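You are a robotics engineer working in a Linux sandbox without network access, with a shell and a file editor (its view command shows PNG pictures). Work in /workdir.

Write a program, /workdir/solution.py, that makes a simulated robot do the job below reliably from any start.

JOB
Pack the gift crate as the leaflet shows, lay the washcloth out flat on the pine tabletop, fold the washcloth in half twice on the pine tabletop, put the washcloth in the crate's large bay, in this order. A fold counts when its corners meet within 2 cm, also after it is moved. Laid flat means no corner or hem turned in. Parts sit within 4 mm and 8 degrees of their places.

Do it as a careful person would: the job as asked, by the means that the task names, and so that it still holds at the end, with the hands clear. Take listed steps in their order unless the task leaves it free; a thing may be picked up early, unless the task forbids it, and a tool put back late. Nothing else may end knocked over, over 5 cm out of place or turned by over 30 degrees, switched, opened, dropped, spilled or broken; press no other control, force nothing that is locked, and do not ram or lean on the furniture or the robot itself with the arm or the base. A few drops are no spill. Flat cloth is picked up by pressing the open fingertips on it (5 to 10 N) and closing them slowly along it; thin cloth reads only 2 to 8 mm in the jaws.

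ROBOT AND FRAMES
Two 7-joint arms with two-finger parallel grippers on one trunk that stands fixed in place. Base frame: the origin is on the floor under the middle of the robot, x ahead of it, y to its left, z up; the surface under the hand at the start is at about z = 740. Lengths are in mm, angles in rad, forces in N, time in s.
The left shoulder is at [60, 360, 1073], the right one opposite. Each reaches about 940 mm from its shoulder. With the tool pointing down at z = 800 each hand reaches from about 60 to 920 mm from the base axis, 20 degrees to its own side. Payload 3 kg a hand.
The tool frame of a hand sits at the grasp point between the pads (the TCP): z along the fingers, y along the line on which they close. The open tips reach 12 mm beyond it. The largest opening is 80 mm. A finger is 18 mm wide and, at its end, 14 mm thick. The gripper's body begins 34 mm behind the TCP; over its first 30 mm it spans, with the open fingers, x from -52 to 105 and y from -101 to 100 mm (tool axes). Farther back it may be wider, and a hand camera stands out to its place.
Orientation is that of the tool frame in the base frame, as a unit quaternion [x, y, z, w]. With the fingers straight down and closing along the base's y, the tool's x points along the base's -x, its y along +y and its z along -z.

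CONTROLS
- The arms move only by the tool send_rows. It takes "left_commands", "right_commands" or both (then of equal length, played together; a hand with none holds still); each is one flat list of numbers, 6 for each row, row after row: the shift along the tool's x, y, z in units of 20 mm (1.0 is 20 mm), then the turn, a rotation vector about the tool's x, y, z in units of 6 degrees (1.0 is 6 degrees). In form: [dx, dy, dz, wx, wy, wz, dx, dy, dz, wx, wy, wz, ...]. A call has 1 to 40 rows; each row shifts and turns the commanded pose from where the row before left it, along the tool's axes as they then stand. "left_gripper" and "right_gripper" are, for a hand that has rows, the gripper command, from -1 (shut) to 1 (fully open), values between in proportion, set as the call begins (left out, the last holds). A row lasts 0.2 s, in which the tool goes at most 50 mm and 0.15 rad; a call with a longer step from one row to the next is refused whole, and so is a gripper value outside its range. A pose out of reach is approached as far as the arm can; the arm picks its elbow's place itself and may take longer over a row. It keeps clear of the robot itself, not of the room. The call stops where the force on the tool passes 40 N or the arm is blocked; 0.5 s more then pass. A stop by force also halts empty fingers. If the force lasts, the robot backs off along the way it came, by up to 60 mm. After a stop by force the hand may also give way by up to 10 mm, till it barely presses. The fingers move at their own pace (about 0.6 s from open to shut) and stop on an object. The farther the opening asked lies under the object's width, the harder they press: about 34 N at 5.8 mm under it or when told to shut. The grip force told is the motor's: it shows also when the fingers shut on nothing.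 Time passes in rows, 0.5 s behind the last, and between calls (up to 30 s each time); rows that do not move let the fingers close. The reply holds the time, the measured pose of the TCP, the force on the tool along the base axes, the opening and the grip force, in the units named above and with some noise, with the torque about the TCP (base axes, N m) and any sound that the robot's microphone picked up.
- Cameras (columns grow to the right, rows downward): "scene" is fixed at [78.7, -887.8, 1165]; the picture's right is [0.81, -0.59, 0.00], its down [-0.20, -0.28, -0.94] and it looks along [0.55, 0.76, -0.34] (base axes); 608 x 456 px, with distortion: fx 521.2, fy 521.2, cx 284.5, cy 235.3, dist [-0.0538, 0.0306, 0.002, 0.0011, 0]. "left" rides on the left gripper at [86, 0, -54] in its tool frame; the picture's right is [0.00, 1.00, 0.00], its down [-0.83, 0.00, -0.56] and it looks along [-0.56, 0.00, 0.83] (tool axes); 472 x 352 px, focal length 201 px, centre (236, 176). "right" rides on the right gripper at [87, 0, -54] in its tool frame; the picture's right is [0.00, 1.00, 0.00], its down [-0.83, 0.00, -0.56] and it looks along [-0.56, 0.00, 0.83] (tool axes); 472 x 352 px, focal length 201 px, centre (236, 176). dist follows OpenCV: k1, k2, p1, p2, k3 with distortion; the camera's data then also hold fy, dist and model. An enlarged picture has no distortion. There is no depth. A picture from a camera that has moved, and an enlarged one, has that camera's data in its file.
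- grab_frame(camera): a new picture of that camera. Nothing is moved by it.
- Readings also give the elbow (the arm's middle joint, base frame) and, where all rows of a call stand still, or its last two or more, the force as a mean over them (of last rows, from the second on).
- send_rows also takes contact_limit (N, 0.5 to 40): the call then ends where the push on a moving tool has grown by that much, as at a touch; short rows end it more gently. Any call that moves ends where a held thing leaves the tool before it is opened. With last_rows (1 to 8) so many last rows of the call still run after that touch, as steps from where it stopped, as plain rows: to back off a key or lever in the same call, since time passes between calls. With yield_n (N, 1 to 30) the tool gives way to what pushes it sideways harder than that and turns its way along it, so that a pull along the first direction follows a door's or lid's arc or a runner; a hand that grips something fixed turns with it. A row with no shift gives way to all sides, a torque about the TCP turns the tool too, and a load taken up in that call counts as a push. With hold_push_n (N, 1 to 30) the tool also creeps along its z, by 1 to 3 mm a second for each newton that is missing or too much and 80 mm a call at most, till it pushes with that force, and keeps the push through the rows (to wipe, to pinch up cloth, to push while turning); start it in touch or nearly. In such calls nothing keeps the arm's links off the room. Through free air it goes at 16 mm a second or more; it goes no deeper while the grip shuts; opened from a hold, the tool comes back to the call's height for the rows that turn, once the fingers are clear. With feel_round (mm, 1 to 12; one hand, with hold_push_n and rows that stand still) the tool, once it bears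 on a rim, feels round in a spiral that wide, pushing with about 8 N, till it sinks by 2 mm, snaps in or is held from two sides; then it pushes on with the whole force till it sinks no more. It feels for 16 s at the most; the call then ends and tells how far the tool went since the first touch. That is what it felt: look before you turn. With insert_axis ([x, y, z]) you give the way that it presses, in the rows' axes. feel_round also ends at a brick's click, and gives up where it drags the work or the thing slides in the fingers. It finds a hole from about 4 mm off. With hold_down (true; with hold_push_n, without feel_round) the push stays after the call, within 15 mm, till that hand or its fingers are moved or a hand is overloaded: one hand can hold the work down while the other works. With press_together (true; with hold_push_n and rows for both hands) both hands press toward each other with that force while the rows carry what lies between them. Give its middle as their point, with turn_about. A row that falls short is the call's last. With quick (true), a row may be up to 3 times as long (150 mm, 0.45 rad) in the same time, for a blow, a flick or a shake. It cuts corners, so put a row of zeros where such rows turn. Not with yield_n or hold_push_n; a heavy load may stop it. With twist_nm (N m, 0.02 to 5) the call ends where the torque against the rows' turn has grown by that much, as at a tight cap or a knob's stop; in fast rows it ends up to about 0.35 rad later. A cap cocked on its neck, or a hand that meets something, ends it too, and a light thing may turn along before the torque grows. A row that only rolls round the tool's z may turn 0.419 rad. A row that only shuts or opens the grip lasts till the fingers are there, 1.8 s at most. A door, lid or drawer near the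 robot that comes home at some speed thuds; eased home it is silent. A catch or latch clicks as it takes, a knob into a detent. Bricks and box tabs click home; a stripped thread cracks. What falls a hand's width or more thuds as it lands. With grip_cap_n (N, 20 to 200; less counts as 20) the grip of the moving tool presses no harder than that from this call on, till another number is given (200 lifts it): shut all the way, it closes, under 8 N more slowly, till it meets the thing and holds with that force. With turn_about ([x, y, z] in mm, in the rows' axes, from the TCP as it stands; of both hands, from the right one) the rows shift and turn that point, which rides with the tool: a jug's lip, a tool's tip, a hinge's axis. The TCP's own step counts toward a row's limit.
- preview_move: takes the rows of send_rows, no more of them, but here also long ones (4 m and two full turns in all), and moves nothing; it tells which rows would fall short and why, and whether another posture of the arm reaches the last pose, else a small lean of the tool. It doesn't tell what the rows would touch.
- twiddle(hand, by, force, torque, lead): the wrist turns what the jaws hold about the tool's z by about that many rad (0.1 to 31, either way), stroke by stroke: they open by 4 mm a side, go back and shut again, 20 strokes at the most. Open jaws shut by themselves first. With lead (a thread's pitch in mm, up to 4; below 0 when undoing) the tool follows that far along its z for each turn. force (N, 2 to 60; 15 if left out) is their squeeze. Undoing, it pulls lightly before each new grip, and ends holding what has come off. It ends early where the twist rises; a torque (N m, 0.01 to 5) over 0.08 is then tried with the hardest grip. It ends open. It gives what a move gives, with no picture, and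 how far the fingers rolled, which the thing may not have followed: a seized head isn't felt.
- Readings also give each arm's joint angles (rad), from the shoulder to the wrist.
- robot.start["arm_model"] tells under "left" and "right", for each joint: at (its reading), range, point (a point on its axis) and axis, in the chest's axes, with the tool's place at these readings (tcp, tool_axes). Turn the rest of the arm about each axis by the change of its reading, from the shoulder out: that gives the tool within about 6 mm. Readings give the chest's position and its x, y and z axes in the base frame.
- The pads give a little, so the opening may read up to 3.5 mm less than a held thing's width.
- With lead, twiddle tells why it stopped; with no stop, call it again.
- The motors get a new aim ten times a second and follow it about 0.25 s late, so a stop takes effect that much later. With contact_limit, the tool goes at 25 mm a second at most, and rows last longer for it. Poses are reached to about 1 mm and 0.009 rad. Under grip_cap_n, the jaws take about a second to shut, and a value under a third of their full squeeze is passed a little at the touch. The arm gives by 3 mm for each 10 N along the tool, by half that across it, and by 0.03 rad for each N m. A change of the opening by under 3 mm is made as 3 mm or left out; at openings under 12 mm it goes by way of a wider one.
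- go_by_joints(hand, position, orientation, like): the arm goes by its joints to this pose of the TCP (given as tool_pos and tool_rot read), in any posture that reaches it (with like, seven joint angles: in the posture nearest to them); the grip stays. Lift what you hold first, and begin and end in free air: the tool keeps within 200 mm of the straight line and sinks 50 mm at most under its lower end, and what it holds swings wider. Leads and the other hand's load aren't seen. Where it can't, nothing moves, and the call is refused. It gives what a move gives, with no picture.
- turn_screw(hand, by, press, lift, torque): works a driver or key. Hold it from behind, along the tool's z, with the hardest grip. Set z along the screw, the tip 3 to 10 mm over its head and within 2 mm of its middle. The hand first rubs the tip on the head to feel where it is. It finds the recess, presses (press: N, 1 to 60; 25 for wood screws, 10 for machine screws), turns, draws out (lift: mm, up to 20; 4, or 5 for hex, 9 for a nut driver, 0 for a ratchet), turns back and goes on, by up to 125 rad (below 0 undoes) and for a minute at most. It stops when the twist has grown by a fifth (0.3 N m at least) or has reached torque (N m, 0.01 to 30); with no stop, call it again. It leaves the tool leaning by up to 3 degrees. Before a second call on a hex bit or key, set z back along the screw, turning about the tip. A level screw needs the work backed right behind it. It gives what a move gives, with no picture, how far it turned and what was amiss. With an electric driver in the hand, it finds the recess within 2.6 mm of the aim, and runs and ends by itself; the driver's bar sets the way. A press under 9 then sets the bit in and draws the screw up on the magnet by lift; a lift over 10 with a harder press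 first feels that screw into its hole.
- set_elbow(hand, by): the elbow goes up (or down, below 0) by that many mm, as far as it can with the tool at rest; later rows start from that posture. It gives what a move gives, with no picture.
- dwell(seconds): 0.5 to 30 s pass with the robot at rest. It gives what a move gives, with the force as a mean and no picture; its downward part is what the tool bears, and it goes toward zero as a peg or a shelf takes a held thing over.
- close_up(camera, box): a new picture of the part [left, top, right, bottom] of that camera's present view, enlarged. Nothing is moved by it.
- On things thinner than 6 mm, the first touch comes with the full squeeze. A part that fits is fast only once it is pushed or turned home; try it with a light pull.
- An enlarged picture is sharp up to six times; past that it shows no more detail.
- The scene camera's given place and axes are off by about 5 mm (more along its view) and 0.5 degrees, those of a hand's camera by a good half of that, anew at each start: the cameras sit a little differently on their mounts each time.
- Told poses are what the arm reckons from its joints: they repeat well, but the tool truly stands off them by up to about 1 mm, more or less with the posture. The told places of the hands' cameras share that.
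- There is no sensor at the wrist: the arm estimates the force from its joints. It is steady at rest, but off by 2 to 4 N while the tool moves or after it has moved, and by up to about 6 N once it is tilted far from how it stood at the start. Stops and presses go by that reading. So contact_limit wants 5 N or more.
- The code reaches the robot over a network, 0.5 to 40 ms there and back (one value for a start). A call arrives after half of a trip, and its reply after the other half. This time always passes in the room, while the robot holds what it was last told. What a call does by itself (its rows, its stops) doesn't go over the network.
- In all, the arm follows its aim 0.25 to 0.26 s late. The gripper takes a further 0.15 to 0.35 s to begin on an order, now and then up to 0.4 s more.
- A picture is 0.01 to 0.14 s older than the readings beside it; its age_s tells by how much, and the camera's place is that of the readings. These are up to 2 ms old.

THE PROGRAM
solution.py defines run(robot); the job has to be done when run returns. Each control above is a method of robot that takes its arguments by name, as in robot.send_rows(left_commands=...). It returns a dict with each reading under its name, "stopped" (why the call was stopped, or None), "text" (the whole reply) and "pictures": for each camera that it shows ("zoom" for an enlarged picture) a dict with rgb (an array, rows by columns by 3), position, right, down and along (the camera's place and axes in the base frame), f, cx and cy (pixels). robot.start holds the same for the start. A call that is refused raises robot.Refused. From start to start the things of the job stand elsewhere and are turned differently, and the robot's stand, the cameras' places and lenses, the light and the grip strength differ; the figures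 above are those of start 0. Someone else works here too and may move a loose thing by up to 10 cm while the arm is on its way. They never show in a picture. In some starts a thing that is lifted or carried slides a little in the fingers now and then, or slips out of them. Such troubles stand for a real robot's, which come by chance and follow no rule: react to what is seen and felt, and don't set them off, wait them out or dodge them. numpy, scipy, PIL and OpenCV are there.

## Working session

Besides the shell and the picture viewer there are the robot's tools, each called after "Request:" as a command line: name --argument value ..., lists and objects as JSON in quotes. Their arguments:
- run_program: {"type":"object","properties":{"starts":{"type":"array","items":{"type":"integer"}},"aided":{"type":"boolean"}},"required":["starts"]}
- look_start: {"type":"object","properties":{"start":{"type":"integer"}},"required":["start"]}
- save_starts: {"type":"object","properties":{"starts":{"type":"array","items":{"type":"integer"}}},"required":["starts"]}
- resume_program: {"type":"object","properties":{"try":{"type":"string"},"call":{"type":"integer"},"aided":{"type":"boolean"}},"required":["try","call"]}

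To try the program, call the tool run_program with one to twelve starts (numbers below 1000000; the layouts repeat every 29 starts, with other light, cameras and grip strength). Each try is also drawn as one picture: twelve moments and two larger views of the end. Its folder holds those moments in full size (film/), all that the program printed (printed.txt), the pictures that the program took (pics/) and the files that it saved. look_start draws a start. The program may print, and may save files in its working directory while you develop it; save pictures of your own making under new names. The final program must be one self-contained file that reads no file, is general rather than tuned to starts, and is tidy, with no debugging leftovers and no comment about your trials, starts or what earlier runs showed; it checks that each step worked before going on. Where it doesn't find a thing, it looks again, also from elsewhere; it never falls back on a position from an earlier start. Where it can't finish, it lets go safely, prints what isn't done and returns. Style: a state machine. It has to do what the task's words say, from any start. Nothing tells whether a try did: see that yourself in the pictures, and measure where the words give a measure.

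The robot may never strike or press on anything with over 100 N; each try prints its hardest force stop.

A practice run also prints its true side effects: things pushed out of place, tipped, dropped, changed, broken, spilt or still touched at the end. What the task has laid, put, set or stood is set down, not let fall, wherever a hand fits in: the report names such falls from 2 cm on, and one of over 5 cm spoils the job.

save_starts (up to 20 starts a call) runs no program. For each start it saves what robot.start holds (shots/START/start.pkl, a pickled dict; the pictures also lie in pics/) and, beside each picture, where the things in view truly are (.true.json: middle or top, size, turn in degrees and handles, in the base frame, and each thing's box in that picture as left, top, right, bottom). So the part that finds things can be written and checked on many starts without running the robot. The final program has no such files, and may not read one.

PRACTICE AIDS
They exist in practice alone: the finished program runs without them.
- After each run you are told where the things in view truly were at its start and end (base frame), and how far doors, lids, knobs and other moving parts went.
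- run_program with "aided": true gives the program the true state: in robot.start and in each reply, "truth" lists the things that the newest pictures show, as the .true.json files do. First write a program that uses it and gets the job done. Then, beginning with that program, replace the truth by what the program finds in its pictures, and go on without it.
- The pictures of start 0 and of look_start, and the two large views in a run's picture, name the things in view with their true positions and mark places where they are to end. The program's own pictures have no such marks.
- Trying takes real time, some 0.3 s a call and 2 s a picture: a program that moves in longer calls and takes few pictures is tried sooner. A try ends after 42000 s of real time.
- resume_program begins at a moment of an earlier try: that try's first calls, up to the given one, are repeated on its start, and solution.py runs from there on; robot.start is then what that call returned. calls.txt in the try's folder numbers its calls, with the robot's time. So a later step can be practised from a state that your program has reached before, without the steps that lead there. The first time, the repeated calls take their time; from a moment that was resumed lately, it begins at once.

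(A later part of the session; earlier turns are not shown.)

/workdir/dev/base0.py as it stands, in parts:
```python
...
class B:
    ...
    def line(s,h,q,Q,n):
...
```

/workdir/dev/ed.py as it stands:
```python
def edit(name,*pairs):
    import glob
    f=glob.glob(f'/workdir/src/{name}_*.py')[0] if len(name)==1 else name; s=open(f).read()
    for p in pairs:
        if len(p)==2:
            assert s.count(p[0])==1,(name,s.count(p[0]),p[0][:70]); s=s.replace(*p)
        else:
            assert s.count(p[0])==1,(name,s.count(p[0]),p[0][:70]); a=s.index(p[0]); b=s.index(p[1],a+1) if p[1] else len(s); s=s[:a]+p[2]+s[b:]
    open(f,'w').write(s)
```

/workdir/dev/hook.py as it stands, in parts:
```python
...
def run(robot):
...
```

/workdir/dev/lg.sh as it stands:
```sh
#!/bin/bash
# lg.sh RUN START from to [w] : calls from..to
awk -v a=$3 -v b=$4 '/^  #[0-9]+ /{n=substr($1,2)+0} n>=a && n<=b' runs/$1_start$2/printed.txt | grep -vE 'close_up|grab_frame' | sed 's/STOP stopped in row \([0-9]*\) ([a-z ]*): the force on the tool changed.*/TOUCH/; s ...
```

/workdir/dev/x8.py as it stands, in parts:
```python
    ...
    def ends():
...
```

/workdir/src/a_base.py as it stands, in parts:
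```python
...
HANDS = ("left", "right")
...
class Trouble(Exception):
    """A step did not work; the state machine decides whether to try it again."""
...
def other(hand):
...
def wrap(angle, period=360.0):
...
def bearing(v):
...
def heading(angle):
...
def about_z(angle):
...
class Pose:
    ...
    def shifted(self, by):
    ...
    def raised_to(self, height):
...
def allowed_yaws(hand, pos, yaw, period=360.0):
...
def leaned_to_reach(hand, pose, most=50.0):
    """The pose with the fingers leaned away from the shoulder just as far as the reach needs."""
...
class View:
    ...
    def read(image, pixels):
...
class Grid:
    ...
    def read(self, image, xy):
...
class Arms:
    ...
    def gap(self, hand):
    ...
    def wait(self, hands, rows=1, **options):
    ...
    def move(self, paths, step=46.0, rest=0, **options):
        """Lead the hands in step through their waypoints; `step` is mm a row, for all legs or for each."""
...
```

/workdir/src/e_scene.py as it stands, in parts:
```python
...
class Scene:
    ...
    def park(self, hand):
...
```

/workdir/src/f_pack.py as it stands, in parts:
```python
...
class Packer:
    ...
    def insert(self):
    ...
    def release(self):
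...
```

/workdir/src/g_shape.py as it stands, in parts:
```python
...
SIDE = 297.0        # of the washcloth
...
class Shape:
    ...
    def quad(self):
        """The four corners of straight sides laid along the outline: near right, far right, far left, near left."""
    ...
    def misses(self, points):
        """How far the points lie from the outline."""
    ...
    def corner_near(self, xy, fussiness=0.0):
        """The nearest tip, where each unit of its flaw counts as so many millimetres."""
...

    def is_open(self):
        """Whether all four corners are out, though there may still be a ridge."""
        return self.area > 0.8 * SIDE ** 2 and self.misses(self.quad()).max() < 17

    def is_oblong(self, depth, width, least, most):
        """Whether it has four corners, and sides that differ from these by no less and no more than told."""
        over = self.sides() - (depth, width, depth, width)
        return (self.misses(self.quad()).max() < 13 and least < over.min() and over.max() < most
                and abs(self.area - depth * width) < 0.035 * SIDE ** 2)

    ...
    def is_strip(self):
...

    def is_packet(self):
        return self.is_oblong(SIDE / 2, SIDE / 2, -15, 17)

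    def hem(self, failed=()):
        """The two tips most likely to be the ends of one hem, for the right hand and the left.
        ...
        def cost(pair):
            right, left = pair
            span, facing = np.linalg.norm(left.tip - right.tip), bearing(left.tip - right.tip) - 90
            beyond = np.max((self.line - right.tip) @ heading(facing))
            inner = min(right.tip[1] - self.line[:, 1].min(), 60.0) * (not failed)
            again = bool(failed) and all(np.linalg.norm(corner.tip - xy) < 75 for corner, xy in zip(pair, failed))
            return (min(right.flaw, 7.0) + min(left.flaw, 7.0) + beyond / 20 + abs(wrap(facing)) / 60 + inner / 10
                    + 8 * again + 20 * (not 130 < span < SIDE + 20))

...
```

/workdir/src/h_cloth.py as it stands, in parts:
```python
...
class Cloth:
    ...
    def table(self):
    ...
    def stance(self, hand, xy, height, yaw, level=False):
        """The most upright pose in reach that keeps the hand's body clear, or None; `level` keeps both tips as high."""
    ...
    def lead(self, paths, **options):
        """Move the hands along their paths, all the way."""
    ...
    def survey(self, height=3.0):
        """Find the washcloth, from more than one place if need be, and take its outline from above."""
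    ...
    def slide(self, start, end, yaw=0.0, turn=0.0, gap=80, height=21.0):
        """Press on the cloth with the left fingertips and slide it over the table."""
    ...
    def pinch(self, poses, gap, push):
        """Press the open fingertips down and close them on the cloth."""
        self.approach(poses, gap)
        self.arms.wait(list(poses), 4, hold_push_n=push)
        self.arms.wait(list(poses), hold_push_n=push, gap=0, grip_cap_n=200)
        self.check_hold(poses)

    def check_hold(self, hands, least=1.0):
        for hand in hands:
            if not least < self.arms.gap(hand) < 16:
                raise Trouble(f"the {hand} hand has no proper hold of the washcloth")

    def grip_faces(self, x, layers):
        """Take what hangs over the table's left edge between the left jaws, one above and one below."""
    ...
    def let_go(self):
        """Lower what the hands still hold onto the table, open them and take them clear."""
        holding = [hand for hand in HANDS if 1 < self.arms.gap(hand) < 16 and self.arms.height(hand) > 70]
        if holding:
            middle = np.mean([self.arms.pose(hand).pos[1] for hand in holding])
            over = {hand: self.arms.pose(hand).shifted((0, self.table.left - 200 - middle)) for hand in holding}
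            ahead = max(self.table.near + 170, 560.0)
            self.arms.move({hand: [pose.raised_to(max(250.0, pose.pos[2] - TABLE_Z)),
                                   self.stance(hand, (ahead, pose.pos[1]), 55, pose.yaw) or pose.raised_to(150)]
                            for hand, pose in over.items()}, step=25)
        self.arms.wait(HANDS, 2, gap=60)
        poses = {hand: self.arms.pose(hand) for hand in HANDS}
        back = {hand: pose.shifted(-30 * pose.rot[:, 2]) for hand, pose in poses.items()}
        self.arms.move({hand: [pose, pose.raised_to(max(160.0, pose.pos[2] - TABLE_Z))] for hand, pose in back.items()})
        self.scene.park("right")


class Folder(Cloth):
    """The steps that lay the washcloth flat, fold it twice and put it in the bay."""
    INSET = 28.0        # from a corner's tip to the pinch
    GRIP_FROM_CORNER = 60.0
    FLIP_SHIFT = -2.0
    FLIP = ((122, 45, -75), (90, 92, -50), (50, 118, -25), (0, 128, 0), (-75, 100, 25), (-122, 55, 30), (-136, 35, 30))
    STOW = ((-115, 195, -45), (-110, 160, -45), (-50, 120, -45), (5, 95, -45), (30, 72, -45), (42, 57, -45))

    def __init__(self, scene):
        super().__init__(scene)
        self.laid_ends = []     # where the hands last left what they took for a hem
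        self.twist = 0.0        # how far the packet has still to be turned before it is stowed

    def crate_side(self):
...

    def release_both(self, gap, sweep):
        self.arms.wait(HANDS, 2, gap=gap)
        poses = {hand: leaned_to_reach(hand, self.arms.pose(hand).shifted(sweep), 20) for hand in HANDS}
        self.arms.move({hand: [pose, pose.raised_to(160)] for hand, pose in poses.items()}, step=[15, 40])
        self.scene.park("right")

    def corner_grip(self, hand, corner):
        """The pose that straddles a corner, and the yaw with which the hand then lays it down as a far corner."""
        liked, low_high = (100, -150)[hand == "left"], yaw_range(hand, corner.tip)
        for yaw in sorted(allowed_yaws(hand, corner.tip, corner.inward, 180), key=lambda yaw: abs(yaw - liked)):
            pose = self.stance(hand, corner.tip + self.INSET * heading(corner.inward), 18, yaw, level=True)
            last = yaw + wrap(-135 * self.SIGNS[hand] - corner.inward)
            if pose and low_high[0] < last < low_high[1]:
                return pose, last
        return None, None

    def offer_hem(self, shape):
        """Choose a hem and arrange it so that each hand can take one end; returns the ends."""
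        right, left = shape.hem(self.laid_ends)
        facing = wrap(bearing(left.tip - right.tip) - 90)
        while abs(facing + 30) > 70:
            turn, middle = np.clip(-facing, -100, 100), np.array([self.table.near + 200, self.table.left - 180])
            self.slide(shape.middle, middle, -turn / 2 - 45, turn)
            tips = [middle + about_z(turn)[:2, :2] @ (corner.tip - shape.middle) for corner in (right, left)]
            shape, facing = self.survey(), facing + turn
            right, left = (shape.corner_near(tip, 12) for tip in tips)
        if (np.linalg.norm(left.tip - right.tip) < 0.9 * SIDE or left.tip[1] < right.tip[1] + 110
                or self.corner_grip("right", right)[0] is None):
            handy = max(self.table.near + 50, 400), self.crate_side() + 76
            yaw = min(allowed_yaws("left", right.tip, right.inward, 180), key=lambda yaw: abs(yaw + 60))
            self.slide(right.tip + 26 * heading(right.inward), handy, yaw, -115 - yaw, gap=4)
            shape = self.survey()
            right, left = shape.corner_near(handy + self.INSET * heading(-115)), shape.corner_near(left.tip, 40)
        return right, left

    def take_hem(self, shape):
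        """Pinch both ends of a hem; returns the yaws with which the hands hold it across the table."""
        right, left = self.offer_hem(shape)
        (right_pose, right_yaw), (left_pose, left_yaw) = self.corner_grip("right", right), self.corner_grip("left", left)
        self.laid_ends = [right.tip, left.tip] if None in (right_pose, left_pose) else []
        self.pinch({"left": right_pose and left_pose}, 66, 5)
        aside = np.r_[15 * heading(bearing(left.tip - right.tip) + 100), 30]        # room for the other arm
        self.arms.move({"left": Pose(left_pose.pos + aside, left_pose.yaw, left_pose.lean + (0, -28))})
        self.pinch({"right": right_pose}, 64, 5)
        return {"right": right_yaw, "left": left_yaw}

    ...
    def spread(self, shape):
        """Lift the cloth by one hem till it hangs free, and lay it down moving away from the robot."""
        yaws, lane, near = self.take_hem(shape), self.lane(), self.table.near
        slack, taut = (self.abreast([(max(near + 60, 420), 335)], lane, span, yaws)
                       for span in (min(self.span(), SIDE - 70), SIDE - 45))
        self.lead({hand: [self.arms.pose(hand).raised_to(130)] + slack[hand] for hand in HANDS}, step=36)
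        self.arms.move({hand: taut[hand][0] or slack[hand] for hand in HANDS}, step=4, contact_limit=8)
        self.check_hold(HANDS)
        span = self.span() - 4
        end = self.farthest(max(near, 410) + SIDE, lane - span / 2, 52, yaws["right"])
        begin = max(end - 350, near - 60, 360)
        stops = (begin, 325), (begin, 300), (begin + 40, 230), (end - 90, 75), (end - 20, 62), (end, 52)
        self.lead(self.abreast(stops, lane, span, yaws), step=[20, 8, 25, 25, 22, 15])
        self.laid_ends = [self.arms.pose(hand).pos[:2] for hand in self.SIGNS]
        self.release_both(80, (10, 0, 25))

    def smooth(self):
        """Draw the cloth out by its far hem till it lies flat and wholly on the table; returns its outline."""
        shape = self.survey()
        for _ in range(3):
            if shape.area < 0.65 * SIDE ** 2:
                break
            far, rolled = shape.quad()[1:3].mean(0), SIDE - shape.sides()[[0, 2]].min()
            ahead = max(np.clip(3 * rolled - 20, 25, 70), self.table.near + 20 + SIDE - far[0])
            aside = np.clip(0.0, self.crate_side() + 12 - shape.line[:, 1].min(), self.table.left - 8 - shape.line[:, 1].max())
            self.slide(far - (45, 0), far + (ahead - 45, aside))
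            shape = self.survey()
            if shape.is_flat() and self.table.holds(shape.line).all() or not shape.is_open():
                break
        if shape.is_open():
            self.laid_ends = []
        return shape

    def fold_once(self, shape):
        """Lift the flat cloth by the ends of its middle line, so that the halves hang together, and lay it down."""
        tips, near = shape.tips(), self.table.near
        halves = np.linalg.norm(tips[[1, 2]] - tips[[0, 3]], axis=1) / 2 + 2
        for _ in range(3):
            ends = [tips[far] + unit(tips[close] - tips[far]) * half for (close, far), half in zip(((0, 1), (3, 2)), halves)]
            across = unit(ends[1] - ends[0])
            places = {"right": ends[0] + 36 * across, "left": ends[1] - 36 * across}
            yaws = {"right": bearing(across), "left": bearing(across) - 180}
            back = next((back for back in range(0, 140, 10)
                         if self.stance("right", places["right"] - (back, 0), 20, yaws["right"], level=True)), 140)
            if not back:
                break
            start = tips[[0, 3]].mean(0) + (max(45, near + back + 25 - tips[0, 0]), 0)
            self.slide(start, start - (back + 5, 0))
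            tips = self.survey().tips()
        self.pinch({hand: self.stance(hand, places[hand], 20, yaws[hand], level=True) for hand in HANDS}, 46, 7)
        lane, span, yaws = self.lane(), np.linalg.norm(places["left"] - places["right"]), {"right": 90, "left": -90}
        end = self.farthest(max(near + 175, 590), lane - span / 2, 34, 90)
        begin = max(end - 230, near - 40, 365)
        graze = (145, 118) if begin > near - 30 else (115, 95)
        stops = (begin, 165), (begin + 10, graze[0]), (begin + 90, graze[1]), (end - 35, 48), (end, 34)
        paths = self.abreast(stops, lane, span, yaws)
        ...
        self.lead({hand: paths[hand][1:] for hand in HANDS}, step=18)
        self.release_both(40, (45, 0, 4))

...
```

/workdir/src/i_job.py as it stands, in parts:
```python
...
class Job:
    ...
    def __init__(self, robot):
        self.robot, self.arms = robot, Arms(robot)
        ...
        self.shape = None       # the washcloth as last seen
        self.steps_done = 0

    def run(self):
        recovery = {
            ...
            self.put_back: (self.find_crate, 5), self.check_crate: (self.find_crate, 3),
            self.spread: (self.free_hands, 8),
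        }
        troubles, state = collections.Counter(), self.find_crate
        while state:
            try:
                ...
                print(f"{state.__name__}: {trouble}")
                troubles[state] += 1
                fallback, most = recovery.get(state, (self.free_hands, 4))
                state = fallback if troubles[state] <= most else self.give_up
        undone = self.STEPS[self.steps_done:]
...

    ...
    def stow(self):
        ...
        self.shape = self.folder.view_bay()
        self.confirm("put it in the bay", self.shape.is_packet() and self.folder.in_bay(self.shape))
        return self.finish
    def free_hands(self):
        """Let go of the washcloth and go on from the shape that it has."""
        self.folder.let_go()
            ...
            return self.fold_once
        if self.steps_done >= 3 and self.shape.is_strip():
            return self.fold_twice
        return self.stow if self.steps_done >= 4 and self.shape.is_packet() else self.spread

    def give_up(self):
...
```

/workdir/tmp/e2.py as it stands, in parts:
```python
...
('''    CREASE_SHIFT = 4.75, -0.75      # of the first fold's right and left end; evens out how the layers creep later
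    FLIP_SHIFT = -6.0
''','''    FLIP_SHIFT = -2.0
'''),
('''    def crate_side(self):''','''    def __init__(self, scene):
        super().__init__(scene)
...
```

```bash
cd /workdir; for s in 121 118 124; do echo == $s; grep -nE -B2 '^[a-z_]+: ' runs/021_start$s/printed.txt | grep -vE 'close_up|grab_frame|^--| cloth \[' | sed 's/  */ /g' | cut -c1-260; done
```

```text
== 121
152-FOLD2 [[4,-25,0],[-1,-43,0],[3,-45,11]] max 45 top 46.0
153:fold_twice: it did not work to fold it twice
182- #124 t243.4 R[19] [439.8,183.8,847.1] y60.0 l[-0.5,-0.0] F[-1.8,-0.8,2.1] g64.3 STOP stopped in row 19 (right hand): the force on the tool passed its limit at 55 N (the readings are from after the stop) (hand on the other arm); the commanded pose is now t
184:spread: a move with the washcloth fell short: stopped in row 19 (right hand): the force on the tool passed its limit at 55 N (the readings are from after the stop) (hand on the other arm); the commanded pose is now the measured one
216- #144 t290.8 R[19] [444.9,187.0,840.1] y64.4 l[-0.0,-0.4] F[-2.3,-2.2,1.1] g64.5 TXT right hand out of reach,approached as far as the arm can: row 19 (row 19: the arm would meet the other arm; short by 18.0 mm and 0.017 rad) | stops so far: 1,the hardest a
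218:spread: a move with the washcloth fell short: out of reach
249- #164 t339.3 R[19] [443.5,153.9,852.8] y60.7 l[0.1,0.1] F[0.5,0.6,1.3] g64.5 TXT right hand out of reach,approached as far as the arm can: row 18 (row 18: the arm would meet the other arm; short by 4.0 mm and 0.0 rad) | stops so far: 1,the hardest at 55 N
251:spread: a move with the washcloth fell short: out of reach
282- #184 t379.5 R[19] [442.5,174.8,847.3] y77.1 l[0.4,0.2] F[-4.2,-4.4,4.7] g64.5 TXT right hand out of reach,approached as far as the arm can: row 19 (row 19: the arm would meet the other arm; short by 30.0 mm and 0.035 rad) | stops so far: 1,the hardest at 
284:spread: a move with the washcloth fell short: out of reach
311-HOLD [23.0]
312:spread: the left hand has no proper hold of the washcloth
343- #221 t459.1 R[19] [438.8,182.9,843.1] y52.0 l[-0.4,-0.2] F[-1.4,-22.8,10.5] g62.4 TXT right hand out of reach,approached as far as the arm can: row 19 (row 19: the arm would meet the other arm; short by 12.0 mm and 0.0 rad) | stops so far: 2,the hardest a
345:spread: a move with the washcloth fell short: out of reach
376- #241 t509.1 R[18] [436.8,164.1,844.9] y55.3 l[-0.3,-0.3] F[-1.5,-2.3,3.0] g64.5 STOP stopped in row 18 (right hand): the force on the tool passed its limit at 59 N (the readings are from after the stop) (hand on the other arm); the commanded pose is now t
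378:spread: a move with the washcloth fell short: stopped in row 18 (right hand): the force on the tool passed its limit at 59 N (the readings are from after the stop) (hand on the other arm); the commanded pose is now the measured one
407- #261 t556.7 R[18] [439.0,164.3,847.1] y60.4 l[-0.6,-0.2] F[-1.4,-3.6,1.6] g64.5 STOP stopped in row 18 (right hand): the force on the tool passed its limit at 53 N (the readings are from after the stop) (hand on the other arm); the commanded pose is now t
409:spread: a move with the washcloth fell short: stopped in row 18 (right hand): the force on the tool passed its limit at 53 N (the readings are from after the stop) (hand on the other arm); the commanded pose is now the measured one
491- #313 t666.0 L[5] [858.6,370.6,758.5] y0.5 l[-0.1,-0.2] F[-2.2,1.1,6.4] g79.9 hold_push_n=5 TXT left hand out of reach,approached as far as the arm can: row 4 (row 4: the arm is stretched; short by 4.0 mm and 0.0 rad) | stops so far: 6,the hardest at 59 N
493:spread: a move with the washcloth fell short: out of reach
== 118
74- #55 t97.2 L[14] [650.4,315.5,915.5] y-168.3 l[-0.2,-21.7] F[-0.3,-1.4,0.4] g4.0 R[14] [497.3,159.7,913.5] y74.9 l[0.2,-0.0] F[0.5,0.2,-0.3] g0.0 STOP stopped in row 7 (right hand): the held thing left the tool; the commanded pose is now the measured one TX
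76:spread: a move with the washcloth fell short: stopped in row 7 (right hand): the held thing left the tool; the commanded pose is now the measured one
131-FLAT 0.45 39.0
132:spread: it did not work to lay the washcloth flat
219- #145 t282.2 L[5] [870.8,278.8,759.3] y-0.1 l[5.0,-0.0] F[-3.1,-1.1,5.6] g80.0 hold_push_n=5 TXT left hand out of reach,approached as far as the arm can: row 2 (row 2: the arm is stretched; short by 1.0 mm and 0.0 rad)
221:spread: a move with the washcloth fell short: out of reach
315-FLAT 0.83 15.0
316:spread: it did not work to lay the washcloth flat
398-FLAT 0.82 14.0
399:spread: it did not work to lay the washcloth flat
416-SHAPE 0.80 [298. 239. 300. 229.] [3. 2. 3. 1.]
417:spread: the washcloth is out of reach
492-FLAT 0.91 23.0
493:spread: it did not work to lay the washcloth flat
539-HOLD [0.0]
540:spread: the right hand has no proper hold of the washcloth
== 124
167-HOLD [8.6]
168:stow: the left hand has no proper hold of the washcloth
193-HOLD [7.9]
194:stow: the left hand has no proper hold of the washcloth
218-HOLD [7.7]
219:stow: the left hand has no proper hold of the washcloth
244-HOLD [7.7]
245:stow: the left hand has no proper hold of the washcloth
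270-HOLD [7.7]
271:stow: the left hand has no proper hold of the washcloth
```

```bash
cd /workdir; dev/lg.sh 021 118 56 400 120 | grep -E 'SHAPE|FLAT|HOLD|^[a-z_]+:|hold_push_n=5$' | grep -vE 'L\[4\]|R\[4\]' | sed 's/hold_push_n=5//; s/F\[[^]]*\]//' | head -90; cat dev/pv.py; cat dev/cl.py; ls runs/021_start118/pics | tr '\n' ' '
```

```text
SHAPE 0.34 [221. 224. 118. 193.] [18. 19. 19. 17.]
 #66 t121.4 L[11] [493.8,157.8,756.1] y-115.0 l[0.2,0.3]  g3.9 
SHAPE 0.35 [153. 248. 140. 267.] [41. 15. 16. 37.]
HOLD [3.9]
HOLD [7.2]
HOLD [3.8, 6.8]
SHAPE 0.43 [212. 291. 196. 140.] [25. 2. 5. 20.]
FLAT 0.45 39.0
spread: it did not work to lay the washcloth flat
SHAPE 0.43 [210. 290. 195. 138.] [25. 2. 5. 20.]
 #98 t189.0 L[12] [642.8,291.5,759.0] y5.3 l[0.1,-0.2]  g80.0 
SHAPE 0.44 [213. 379. 160. 150.] [ 6. 1. 12. 10.]
 #105 t201.3 L[11] [493.7,158.0,756.0] y-114.9 l[0.2,-0.3]  g3.8 
SHAPE 0.53 [310. 577. 182. 314.] [ 16. 2. 204. 24.]
HOLD [6.0]
HOLD [3.6]
HOLD [5.5, 3.1]
SHAPE 0.79 [258. 277. 230. 292.] [9. 5. 5. 8.]
 #131 t264.4 L[5] [773.4,279.6,760.2] y0.0 l[0.0,0.1]  g80.0 
SHAPE 0.81 [262. 283. 234. 293.] [8. 3. 3. 5.]
 #138 t273.3 L[5] [842.8,278.9,759.6] y-0.1 l[0.0,0.2]  g80.0 
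SHAPE 0.82 [264. 284. 235. 294.] [7. 3. 3. 4.]
spread: a move with the washcloth fell short: out of reach
SHAPE 0.79 [261. 264. 237. 296.] [10. 3. 2. 6.]
 #155 t297.1 L[11] [643.7,291.0,756.0] y-86.7 l[0.1,0.2]  g80.0 
SHAPE 0.76 [287. 201. 297. 259.] [ 1. 2. 3. 11.]
 #162 t311.9 L[24] [492.2,158.9,759.3] y-115.3 l[-0.3,-0.6]  g3.8 
SHAPE 0.55 [300. 264. 157. 226.] [41. 21. 42. 26.]
HOLD [4.2]
HOLD [4.3]
HOLD [4.0, 4.0]
SHAPE 0.80 [294. 237. 298. 239.] [3. 1. 1. 4.]
 #188 t376.5 L[2] [753.6,273.5,756.2] y-0.2 l[-0.1,0.0]  g80.0 
SHAPE 0.81 [300. 238. 298. 238.] [3. 2. 0. 3.]
 #195 t384.6 L[2] [776.0,273.1,756.4] y0.0 l[0.2,0.0]  g80.0 
SHAPE 0.81 [301. 238. 298. 238.] [3. 2. 0. 3.]
 #202 t392.9 L[2] [799.3,271.9,756.2] y0.0 l[-0.2,0.1]  g80.0 
SHAPE 0.82 [301. 239. 297. 238.] [3. 2. 0. 2.]
FLAT 0.83 15.0
spread: it did not work to lay the washcloth flat
SHAPE 0.80 [299. 237. 296. 236.] [3. 2. 0. 3.]
 #216 t411.1 L[25] [493.6,159.3,760.0] y-115.1 l[-1.7,-4.9]  g3.8 
SHAPE 0.65 [263. 303. 219. 199.] [ 1. 25. 17. 11.]
HOLD [4.3]
HOLD [6.1]
HOLD [4.0, 5.7]
SHAPE 0.81 [293. 238. 299. 239.] [3. 2. 2. 4.]
 #242 t467.0 L[2] [763.0,275.2,756.5] y0.0 l[0.0,0.1]  g80.0 
SHAPE 0.81 [299. 239. 299. 238.] [3. 2. 2. 3.]
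 #249 t475.1 L[2] [784.8,271.7,756.4] y0.1 l[-0.1,-0.0]  g80.0 
SHAPE 0.81 [300. 239. 298. 237.] [3. 2. 1. 3.]
 #256 t483.6 L[2] [808.5,270.0,756.4] y-0.1 l[-0.0,-0.2]  g80.0 
SHAPE 0.81 [300. 239. 298. 238.] [3. 2. 1. 2.]
FLAT 0.82 14.0
spread: it did not work to lay the washcloth flat
SHAPE 0.80 [298. 238. 296. 236.] [3. 2. 1. 2.]
 #270 t499.5 L[7] [493.9,157.5,759.4] y-114.9 l[0.0,0.0]  g3.8 
SHAPE 0.80 [298. 239. 300. 229.] [3. 2. 3. 1.]
spread: the washcloth is out of reach
SHAPE 0.79 [296. 237. 298. 227.] [3. 2. 3. 1.]
 #283 t516.3 L[11] [643.2,292.0,756.1] y-88.1 l[0.1,-0.1]  g80.0 
SHAPE 0.69 [234. 260. 232. 258.] [0. 3. 2. 3.]
 #290 t530.8 L[22] [492.8,157.1,756.0] y-115.1 l[0.2,-0.3]  g3.6 
SHAPE 0.57 [139. 263. 270. 273.] [24. 29. 19. 13.]
HOLD [4.5]
HOLD [5.2]
HOLD [4.3, 5.2]
SHAPE 0.87 [226. 295. 295. 298.] [ 7. 3. 2. 10.]
 #316 t591.3 L[6] [801.8,298.5,756.7] y-0.2 l[-0.0,-0.2]  g80.0 
SHAPE 0.91 [229. 308. 321. 288.] [ 2. 2. 20. 6.]
FLAT 0.91 23.0
spread: it did not work to lay the washcloth flat
SHAPE 0.90 [228. 306. 319. 286.] [ 1. 2. 20. 6.]
 #330 t606.0 L[12] [643.7,292.2,755.9] y-95.1 l[-0.2,0.0]  g80.0 
SHAPE 0.83 [280. 264. 257. 282.] [14. 24. 2. 6.]
 #337 t621.5 L[26] [492.2,159.5,756.4] y-115.3 l[-0.1,-0.1]  g3.4 
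SHAPE 0.57 [114. 295. 269. 271.] [ 1. 17. 22. 11.]
HOLD [4.3]
HOLD [0.0]
spread: the right hand has no proper hold of the washcloth
SHAPE 0.58 [132. 289. 250. 258.] [ 2. 6. 10. 1.]
HOLD [4.6]
HOLD [4.5]
HOLD [4.3, 4.5]
SHAPE 0.92 [295. 271. 278. 292.] [11. 3. 5. 10.]
 #377 t719.8 L[3] [760.3,283.1,756.3] y-0.0 l[-0.1,-0.2]  g80.0 
SHAPE 0.98 [297. 288. 299. 292.] [6. 4. 3. 6.]
FLAT 0.99 14.0
 #385 t728.1 L[2] [542.2,262.6,759.1] y0.3 l[-0.2,-0.3]  g80.0 
SHAPE 0.98 [297. 288. 299. 292.] [6. 4. 3. 6.]
# pv.py cols size RUN.START:n,n ... : montage of pickled pictures, brightened
import sys; sys.path.insert(0,'dev')
from util import *
cols,size=int(sys.argv[1]),int(sys.argv[2]); ims=[]
for a in sys.argv[3:]:
    rs,ns=a.split(':'); r,s=rs.split('.')
    for n in ns.split(','):
        p=lp('runs/%s_start%s/c%03d.pkl'%(r,s,int(n))); im=p['rgb'][...,::-1]
        im=np.uint8(np.clip(im*(240/np.percentile(im,99.5)),0,255)); k=size/max(im.shape[:2])
        im=cv2.resize(im,None,fx=k,fy=k,interpolation=cv2.INTER_AREA); c=np.zeros((size,size,3),np.uint8); c[:im.shape[0],:im.shape[1]]=im[:size,:size]
        cv2.putText(c,'%s:%s'%(s,n),(3,14),0,.5,(255,255,0),1); ims.append(c)
ims+=[ims[0]*0]*(-len(ims)%cols)
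cv2.imwrite('tmp/a.png',np.vstack([np.hstack(ims[i:i+cols]) for i in range(0,len(ims),cols)]))
import sys,re; sys.path.insert(0,'dev')
from util import *
# cl.py RUN starts tags [scale]: pictures before each cloth tag
ims=[];lab=[]; tags=sys.argv[3].split(',')
for s in sys.argv[2].split(','):
    d=rundir(sys.argv[1]+'.'+s); L=open(d+'/printed.txt').read()
    for tag in tags:
        cam='scene' if tag.endswith('s') else 'left'; i=L.find('\n'+tag.rstrip('s')+' ')
        if i<0: ims.append(np.zeros((352,472,3),'u1')); lab.append(s); continue
        n=int(re.findall(r"#(\d+) close_up \{'camera': '%s"%cam,L[:i])[-1]); p=lp(d+'/c%03d.pkl'%n)
        ims.append(cv2.resize(np.uint8(np.clip(p['rgb'][...,::-1]*(240/np.percentile(p['rgb'],99.5)),0,255)),(472,352))); lab.append(f'{s}:{n} {tag}')
cv2.imwrite('tmp/a.png',mont(ims,len(tags) if len(tags)>2 else 6,float(sys.argv[4]) if len(sys.argv)>4 else .7,lab))
000_left.json 000_left.png 000_right.json 000_right.png 000_scene.json 000_scene.png 005_right.json 005_right.png 006_left.json 006_left.png 008_zoom.json 008_zoom.png 011_zoom.json 011_zoom.png 013_zoom.json 013_zoom.png 016_zoom.json 016_zoom.png 018_zoom.json 018_zoom.png 021_zoom.json 021_zoom.png 023_zoom.json 023_zoom.png 025_zoom.json 025_zoom.png 029_zoom.json 029_zoom.png 031_zoom.json 031_zoom.png 034_zoom.json 034_zoom.png 036_zoom.json 036_zoom.png 038_zoom.json 038_zoom.png 041_zoom.json 041_zoom.png 045_left.json 045_left.png 046_zoom.json 046_zoom.png 054_left.json 054_left.png 055_zoom.json 055_zoom.png 077_left.json 077_left.png 078_zoom.json 078_zoom.png 085_left.json 085_left.png 086_zoom.json 086_zoom.png 108_left.json 108_left.png 109_zoom.json 109_zoom.png 110_zoom.json 110_zoom.png 115_left.json 115_left.png 116_zoom.json 116_zoom.png 123_left.json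 123_left.png 124_zoom.json 124_zoom.png 131_left.json 131_left.png 132_zoom.json 132_zoom.png 154_left.json 154_left.png 155_zoom.json 155_zoom.png 162_left.json 162_left.png 163_zoom.json 163_zoom.png 170_left.json 170_left.png 171_zoom.json 171_zoom.png 180_left.json 180_left.png 181_zoom.json 181_zoom.png 188_left.json 188_left.png 189_zoom.json 189_zoom.png 196_left.json 196_left.png 197_zoom.json 197_zoom.png 218_left.json 218_left.png 219_zoom.json 219_zoom.png 225_left.json 225_left.png 226_zoom.json 226_zoom.png 233_left.json 233_left.png 234_zoom.json 234_zoom.png 240_left.json 240_left.png 241_zoom.json 241_zoom.png 242_zoom.json 242_zoom.png 247_left.json 247_left.png 248_zoom.json 248_zoom.png 255_left.json 255_left.png 256_zoom.json 256_zoom.png 276_left.json 276_left.png 277_zoom.json 277_zoom.png 283_left.json 283_left.png 284_zoom.json 284_zoom.png 290_left.json 290_left.png 291_zoom.json 291_zoom.png 298_left.json 298_left.png 299_zoom.json 299_zoom.png 300_zoom.json 300_zoom.png 305_left.json 305_left.png 306_zoom.json 306_zoom.png 312_left.json 312_left.png 313_zoom.json 313_zoom.png 319_left.json 319_left.png 320_zoom.json 320_zoom.png 326_left.json 326_left.png 327_zoom.json 327_zoom.png 334_left.json 334_left.png 335_zoom.json 335_zoom.png 354_left.json 354_left.png 355_zoom.json 355_zoom.png 361_left.json 361_left.png 362_zoom.json 362_zoom.png 363_zoom.json 363_zoom.png 368_left.json 368_left.png 369_zoom.json 369_zoom.png 376_left.json 376_left.png 377_zoom.json 377_zoom.png 383_left.json 383_left.png 384_zoom.json 384_zoom.png 399_left.json 399_left.png 400_zoom.json 400_zoom.png 419_left.json 419_left.png 420_zoom.json 420_zoom.png 426_left.json 426_left.png 427_zoom.json 427_zoom.png 428_zoom.json 428_zoom.png 434_left.json 434_left.png 435_zoom.json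 435_zoom.png 441_left.json 441_left.png 442_zoom.json 442_zoom.png 454_left.json 454_left.png 455_zoom.json 455_zoom.png 456_zoom.json 456_zoom.png 464_zoom.json 464_zoom.png 466_zoom.json 466_zoom.png 472_zoom.json 472_zoom.png 474_zoom.json 474_zoom.png 480_zoom.json 480_zoom.png 482_zoom.json 482_zoom.png 491_left.json 491_left.png 492_zoom.json 492_zoom.png 493_zoom.json 493_zoom.png 499_zoom.json 499_zoom.png 505_zoom.json 505_zoom.png 515_zoom.json 515_zoom.png 516_zoom.json 516_zoom.png 517_zoom.json 517_zoom.png 
```

```bash
cd /workdir; cat > dev/sv.py <<'E'
# sv.py RUN START [cols size first last]: all survey close-ups
import sys,re,subprocess
r,s=sys.argv[1:3]; L=open(f'runs/{r}_start{s}/printed.txt').read()
ns=[re.findall(r"#(\d+) close_up \{'camera': 'left'",L[:m.start()])[-1] for m in re.finditer(r'\n(SHAPE|INBAY)',L)]
a=sys.argv[3:]+[None]*4
ns=ns[int(a[2] or 0):int(a[3] or 99)]
subprocess.run(['python3','dev/pv.py',a[0] or '7',a[1] or '200',f'{r}.{s}:'+','.join(ns)])
E
python3 dev/sv.py 021 118 8 190 2 38
```

```text
(no output)
```

View /workdir/tmp/a.png

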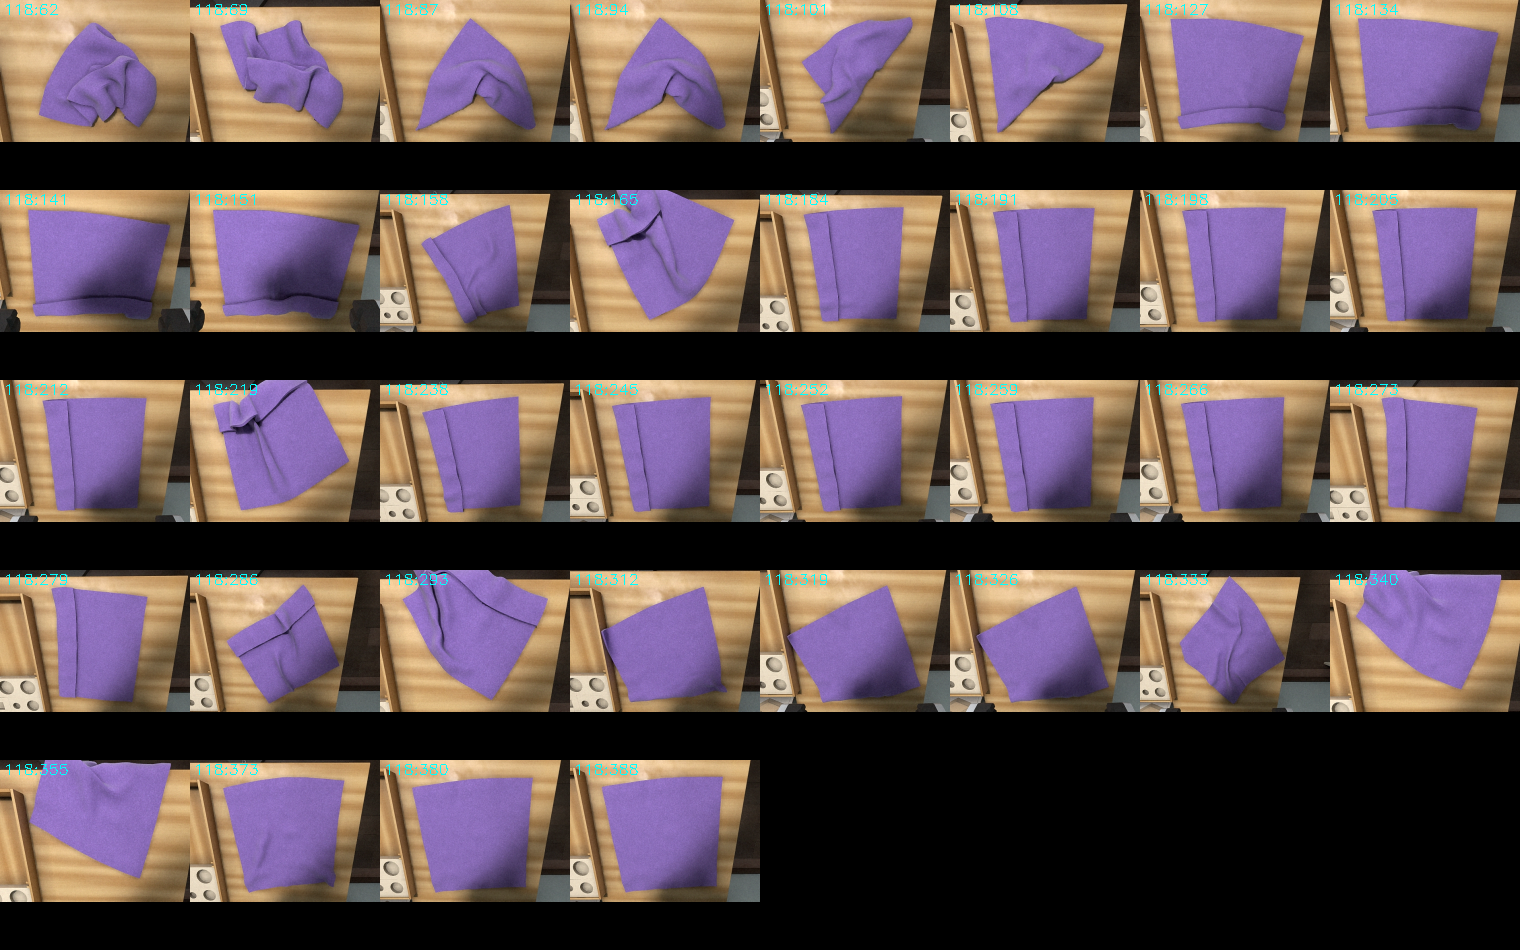

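```bash
cd /workdir; cat > /tmp/e1.py <<'E'
import sys; sys.path.insert(0,'dev')
from ed import edit
edit('g',
('''            return (min(right.flaw, 7.0) + min(left.flaw, 7.0) + beyond / 20 + abs(wrap(facing)) / 60 + inner / 10
                    + 8 * again + 20 * (not 130 < span < SIDE + 20))''',
'''            short = 0.0 if self.is_crumpled() else abs(span - SIDE)
            return (min(right.flaw, 7.0) + min(left.flaw, 7.0) + beyond / 20 + abs(wrap(facing)) / 60 + inner / 10
                    + short / 6 + 8 * again + 20 * (not 130 < span < SIDE + 20))'''),
('''    def is_open(self):''','''    def is_crumpled(self):
        return self.area < 0.6 * SIDE ** 2

    def is_open(self):'''),
('''        return self.area > 0.8 * SIDE ** 2 and self.misses(self.quad()).max() < 17''',
 '''        return self.area > 0.85 * SIDE ** 2 and self.misses(self.quad()).max() < 17'''),
('''    def is_oblong(self, depth, width, least, most):''','''    def is_oblong(self, depth, width, least, most, blunt=13.0):'''),
('''self.misses(self.quad()).max() < 13 and''','''self.misses(self.quad()).max() < blunt and'''),
('''    def is_packet(self):
        return self.is_oblong(SIDE / 2, SIDE / 2, -15, 17)''',
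'''    def is_packet(self, play=0.0):
        return self.is_oblong(SIDE / 2, SIDE / 2, -15 - play, 17 + play, 15 + play)'''),
)
edit('h',
('''        self.check_hold(poses)

    def check_hold(self, hands, least=1.0):
        for hand in hands:
            if not least < self.arms.gap(hand) < 16:''',
'''        self.check_hold(poses)

    def holds(self, hand, least=1.0):
        return least < self.arms.gap(hand) < 27

    def check_hold(self, hands, least=1.0):
        for hand in hands:
            if not self.holds(hand, least):'''),
('''if 1 < self.arms.gap(hand) < 16 and self.arms.height(hand) > 70]''','''if self.holds(hand) and self.arms.height(hand) > 70]'''),
('''    FLIP_SHIFT = -2.0''','''    STOW =''','''    FLIP_SHIFT = -6.0
    FLIP = ((122, 45, -75), (80, 92, -50), (25, 150, -10), (-45, 190, 25), (-100, 222, 38), (-100, 223, 38),
            (-50, 175, 30), (10, 138, 10), (-75, 100, 25), (-122, 55, 30), (-136, 35, 30))
'''),
('''    def release_both(self, gap, sweep):''','''    def corner_grip''','''    def release(self, hands, gap, sweep):
        self.arms.wait(hands, 2, gap=gap)
        poses = {hand: leaned_to_reach(hand, self.arms.pose(hand).shifted(sweep), 20) for hand in hands}
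        self.arms.move({hand: [pose, pose.raised_to(160)] for hand, pose in poses.items()}, step=[15, 40])
        self.scene.park("right")

'''),
('self.release_both(80,','self.release(HANDS, 80,'),('self.release_both(40,','self.release(HANDS, 40,'),
('''    def offer_hem(self, shape):''','''    def take_hem''','''    def shake_out(self, shape):
        """Let the cloth hang from its trailing tip and lay it down again, till it has hung from one corner alone."""
        begin = np.array([max(self.table.near + 40, 400), self.crate_side() + 90])
        end = np.array([min(begin[0] + 290, self.FARTHEST - 20), self.table.left - 50])
        held = shape.middle
        for _ in range(4):
            corners = sorted((corner for corner in shape.corners() if corner.tip[1] > self.crate_side() + 35),
                             key=lambda corner: 12 * min(corner.flaw, 7.0) - np.linalg.norm(corner.tip - held))
            grips = [self.corner_grip("left", corner) for corner in corners]
            pose, yaw = next((grip for grip in grips if grip[0]), (self.stance("left", shape.middle, 50, -90), -90))
            self.pinch({"left": pose}, 60, 5)
            path = [self.stance("left", begin + (end - begin) * share, height, self.shake_yaw(yaw))
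                    for share, height in ((0.3, 420), (0, 420), (0.8, 80), (1, 50))]
            self.lead({"left": [pose.raised_to(240)] + path}, step=[36, 36, 25, 28, 20])
            single, held = self.arms.gap("left") < 5, end
            self.release(["left"], 80, (8, 8, 25))
            shape = self.survey()
            if single:
                break
        self.laid_ends = []
        return shape

    def shake_yaw(self, yaw):
        return yaw

    def is_handy(self, right, left, span=180.0):
        """Whether each hand can take its end without meeting the other."""
        apart = left.tip - right.tip
        return np.linalg.norm(apart) > span and apart[1] > 0.4 * span and self.corner_grip("right", right)[0] is not None

    def offer_hem(self, shape):
        """Choose a hem and arrange it so that each hand can take one end; returns the ends."""
        (right, left), crumpled = shape.hem(self.laid_ends), shape.is_crumpled()
        middle = np.array([max(self.table.near + (200 if crumpled else 110), 450), self.table.left - (180 if crumpled else 140)])
        for _ in range(3):
            facing = wrap(bearing(left.tip - right.tip) - 90)
            if abs(facing + 30) <= 70 and (crumpled or self.is_handy(right, left, 240)):
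                break
            turn = np.clip(wrap((0 if crumpled else -45) - facing), -100, 100)
            self.slide(shape.middle, middle, -turn / 2 - 45, turn)
            tips = [middle + about_z(turn)[:2, :2] @ (corner.tip - shape.middle) for corner in (right, left)]
            shape = self.survey()
            right, left = (shape.corner_near(tip, 12) for tip in tips)
        if crumpled and not self.is_handy(right, left, 0.9 * SIDE):
            handy = max(self.table.near + 50, 400), self.crate_side() + 76
            yaw = min(allowed_yaws("left", right.tip, right.inward, 180), key=lambda yaw: abs(yaw + 60))
            self.slide(right.tip + 26 * heading(right.inward), handy, yaw, -115 - yaw, gap=4)
            shape = self.survey()
            right, left = shape.corner_near(handy + self.INSET * heading(-115)), shape.corner_near(left.tip, 40)
        if not self.is_handy(right, left):
            raise Trouble("the hands cannot both get at the hem")
        return right, left

'''),
('''            if shape.area < 0.65 * SIDE ** 2:
                break
''','''            if shape.is_crumpled() and shape.line[:, 0].min() > self.table.near + 5:
                break
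'''),
('''            self.slide(far - (45, 0), far + (ahead - 45, aside))''',
 '''            self.slide(far - (45, 0), (min(far[0] + ahead - 45, self.FARTHEST), far[1] + aside))'''),
('''    GRIP_FROM_CORNER = 60.0
''','''    GRIP_FROM_CORNER = 60.0
    FARTHEST = 830.0    # the x that the left hand reaches on the table
'''),
)
edit('i',
('''self.shape.is_packet() and self.folder.in_bay''','''self.shape.is_packet(8.0) and self.folder.in_bay'''),
('''        if self.steps_done >= 3 and self.shape.is_strip():
            return self.fold_twice
        return self.stow if self.steps_done >= 4 and self.shape.is_packet() else self.spread
''','''        if self.shape.line[:, 1].min() < self.folder.crate_side() - 20:
            return self.shake_out
        if self.steps_done >= 3 and self.shape.is_strip():
            return self.fold_twice
        if self.steps_done >= 4 and self.shape.is_packet():
            self.steps_done -= self.retried
            self.retried = not self.retried
            return self.stow
        return self.shake_out if self.shape.is_crumpled() else self.spread

    def shake_out(self):
        self.steps_done = 1
        self.shape = self.folder.shake_out(self.shape)
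        return self.spread
'''),
('''        self.steps_done = 0
''','''        self.steps_done = 0
        self.retried = False
'''),
('''self.spread: (self.free_hands, 8),''','''self.spread: (self.free_hands, 10), self.shake_out: (self.free_hands, 6),'''),
)
E
python3 /tmp/e1.py; cat dev/dry.py | head -60; grep -hE -A1 '^HOLD \[[0-9.]+\]' runs/02[01]_*/printed.txt | head -0; python3 - <<'E'
import re,glob,numpy as np
for d in sorted(glob.glob('runs/01[89]_*')+glob.glob('runs/020_*')):
    L=open(d+'/printed.txt').read()
    l=re.search(r'L\[1\] \[([-\d.,]+)\].*hold_push_n=5 grip_cap',L); r=re.search(r'R\[1\] \[([-\d.,]+)\].*hold_push_n=5 grip_cap',L)
    if l and r:
        a=np.array(eval(l[1]))-np.array(eval(r[1])); print(round(np.linalg.norm(a)),round(a[1]),end='; ')
E
```

```text
# dry run with a kinematic stand-in and mocked perception
import sys; sys.path.insert(0,'dev')
from util import *
from tr import truth
import time
exec(src())
NAME={'divider':'crate divider','soap':'guest soap','lip balm':'lip balm','bottle':'bubble bath bottle'}
class R:
    class Refused(Exception): pass
    def __init__(s,n): s.start=pickle.load(open(f'shots/{n}/start.pkl','rb')); s.now=dict(s.start); s.poly=None; s.t=0; s.low=set()
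    def send_rows(s,**k):
        n=dict(s.now)
        for h in HANDS:
            if h+'_commands' in k:
                q=J.arms.pose(h); p=q.pos; r=Rotation.from_matrix(q.rot); rows=np.reshape(k[h+'_commands'],(-1,6))
                for row in rows:
                    p=p+r.apply(row[:3]*20); r=r*Rotation.from_rotvec(np.radians(row[3:]*6)); q=Pose.from_matrix(p,r.as_matrix(),q.yaw)
                if reach_left(h,q)<-8: s.low.add('%s%s l%s %d'%(h[0],np.int32(p),np.int32(q.lean),reach_left(h,q)))
                n[h+'_tool_pos']=p.tolist(); n[h+'_tool_rot']=r.as_quat().tolist(); n[h+'_joint angles']=[0,0,.45,0,0,0]+[np.radians(q.yaw-bearing(p-SHOULDER[h]))*(1 if h=='left' else -1)]
                g=k.get(h+'_gripper')
                if g is not None: n[h+'_finger_gap']=(g+1)*40 if 'grip_cap_n' not in k else (J.packer.move.width if J.packer.next_part() else 10)
        s.t+=len(rows)*.2+.5; n['stopped']=None; n['text']=''; s.now=n; return n
    def grab_frame(s,camera,box=None):
        v=J.arms.camera_at(camera,J.arms.pose(camera)); im=np.full((352,472,3),(200,160,100),np.uint8); c=v.centre+.5; f=v.f
        if box: z=min(472/(box[2]-box[0]),352/(box[3]-box[1])); f*=z; c=(c-np.add(box[:2],box[2:])/2)*z+[236,176]
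        p=dict(rgb=im,f=f,cx=c[0],cy=c[1],position=v.told_pos,**dict(zip(('right','down','along'),v.told_axes.T)))
        if s.poly is not None: cv2.fillPoly(im,[np.int32(np.clip(View(p).pixels([at(q,3) for q in s.poly]),-1e4,1e4)*16)],(130,100,170),cv2.LINE_AA,4)
        return {'pictures':{camera:p,'zoom':p}}
    close_up=grab_frame
def after(cls,name,fn):
    f=getattr(cls,name)
    def g(s,*a,**k): r=f(s,*a,**k); fn(s,*a,**k); return r
    setattr(cls,name,g)
def setp(c,h): rb.poly=rectangle(c,h,0)[:,:2]
midp=lambda s:(s.arms.pose('left').pos+s.arms.pose('right').pos)[:2]/2
f0=Folder.release_both
def rel(s,*a):
    flat=J.steps_done<2; setp(midp(s)-[125 if flat else 65,0],(148 if flat else 74,148)); f0(s,*a)
Folder.release_both=rel
def sl(s,a,b,yaw=0,turn=0,gap=80,height=0):
    if gap<10 and len(rb.poly)>4: rb.poly[0]=np.array(b)+26*heading(-115); rb.poly=rb.poly[[0,3,4]]
    else: rb.poly=(rb.poly-a)@about_z(turn)[:2,:2].T+b
after(Cloth,'slide',sl)
after(Folder,'fold_twice',lambda s,*a:setp(rb.poly.mean(0)-[0,74],(74,74)))
after(Folder,'stow',lambda s,*a:setp(c-[64.5,0],(74,74)))
Crate.find=lambda s,*a:np.r_[c,0,0]; Crate.measure=lambda s,*a:(np.r_[c,0,0],1); Crate.calibrate=lambda s,*a:(np.r_[c,0,0],np.zeros(6),1)
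Part.find=lambda s,*a,**k:(1.2,SP[s.name]); Part.measure=lambda s,v,spot,*a:(spot,1); Part.shows_at=lambda *a:1; Divider.end_offset=lambda *a:np.zeros(2)
_l=Packer.lower; Packer.lower=lambda s,p:_l(s,p.shifted(UP*6))
def fb(s,v): s.table=Table(c[0]-208,c[1]-365,c[1]+495); s.leaflet=Leaflet(c[0]+180,c[1]+85)
Scene.find_bounds=fb; after(Scene,'calibrate',lambda s,h:s.white.__setitem__(h,np.zeros(3)))
_e=Scene.sight_left_edge
def se(s): _e(s); fb(s,0)
Scene.sight_left_edge=se
for n in map(int,sys.argv[1:]):
    T=truth(n); g=lambda n:[t for t in T if t['name']==n]; c=np.array(g("crate's large bay")[0]['top'][:2])+[64.5,0]; balls=g('gift ball'); SP={}
    for p in leaflet_parts():
        t=g(NAME[p.name])[0] if p.name in NAME else balls.pop(); SP[p.name]=np.r_[t['centre'][:2],t['yaw'],t['foot_top_z'][0]-740]
    rb=R(n); o=np.array(g('washcloth')[0]['own_corners'])[:,:2]; rb.poly=np.array([o[2],o[2]+[55,55],o[3]-[15,70],o[3],o[0]-[60,-20],o[1]])
    J=Job(rb); t0=time.process_time(); print(n,c+[92,65],end=' '); J.run(); print('   t%.0f cpu%.0f'%(rb.t,time.process_time()-t0),' | '.join(rb.low))
246 123; 254 89; 255 85; 252 98; 243 84; 243 148; 244 87; 241 122; 250 89; 237 145; 252 90; 244 122; 265 229; 
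```

```bash
cd /workdir; cat > /tmp/e1.py <<'E'
import sys; sys.path.insert(0,'dev')
from ed import edit
edit('i',
('''        if self.steps_done >= 3 and self.shape.is_strip():''','''        return self.shake_out if''','''        if self.steps_done == 3 and self.shape.is_strip() and self.troubles[self.fold_twice] % 2:
            return self.fold_twice
        if self.steps_done == 4 and self.shape.is_packet() and self.troubles[self.stow] % 2:
            return self.stow
'''),
('''        self.retried = False
''','''        self.troubles = collections.Counter()
'''),
('''        troubles, state = collections.Counter(), self.find_crate''','''        state = self.find_crate'''),
('''                troubles[state] += 1''','''                self.troubles[state] += 1'''),
('''fallback if troubles[state]''','''fallback if self.troubles[state]'''),
('''"""Let go of the washcloth and go on from the shape that it has."""''','''"""Let go of the washcloth and go on from the shape that it has; after two failures on one shape, begin anew."""'''),
)
edit('dev/dry.py',('f0=Folder.release_both','f0=Folder.release'),('Folder.release_both=rel','Folder.release=rel'))
E
python3 /tmp/e1.py;  python3 - <<'E'
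import re,glob,numpy as np
for d in ['runs/021_start121','runs/021_start118']:
    L=open(d+'/printed.txt').read()
    for m in re.finditer(r'L\[1\] \[([-\d.,]+)\] y([-\d.]+).*hold_push_n=5 grip_cap',L):
        r=re.search(r'R\[\d+\] \[([-\d.,]+)\] y([-\d.]+)(.*)',L[m.end():])
        a=np.array(eval(m[1]))-np.array(eval(r[1])); print(round(np.linalg.norm(a[:2])),round(a[1]),m[2],r[2],'X' if 'other arm' in r[3] else '',end='; ')
    print()
E
python3 dev/dry.py 0 1 15 25
```

```text
245 144 -179.3 57.0 ; 120 50 -209.8 60.0 X; 18 18 -114.5 64.4 X; 129 72 -32.3 60.7 X; 114 51 -36.6 77.1 X; 794 784 -211.9 19.6 ; 19 19 -128.4 52.0 X; 122 56 -208.0 55.3 X; 119 54 -208.6 60.4 X; 136 128 -45.4 72.2 ; 
242 123 -177.6 57.6 ; 257 195 -168.3 59.3 ; 247 242 -63.9 50.9 ; 199 87 -198.4 65.0 ; 203 36 -35.3 55.8 ; 242 160 -166.1 73.2 ; 257 170 -156.6 30.9 ; 248 219 -151.5 106.5 ; 
0 [648.5 -10. ] The job is done.
   t348 cpu18 l[400 104 760] l[0 0] -9 | l[477 -32 796] l[  0 -44] -26
1 [598.5 -60. ] The job is done.
   t326 cpu16 l[427 -82 796] l[  0 -44] -55
15 [797.5 140. ] The job is done.
   t382 cpu21 
25 [797.5 140. ] The job is done.
   t412 cpu24 
```

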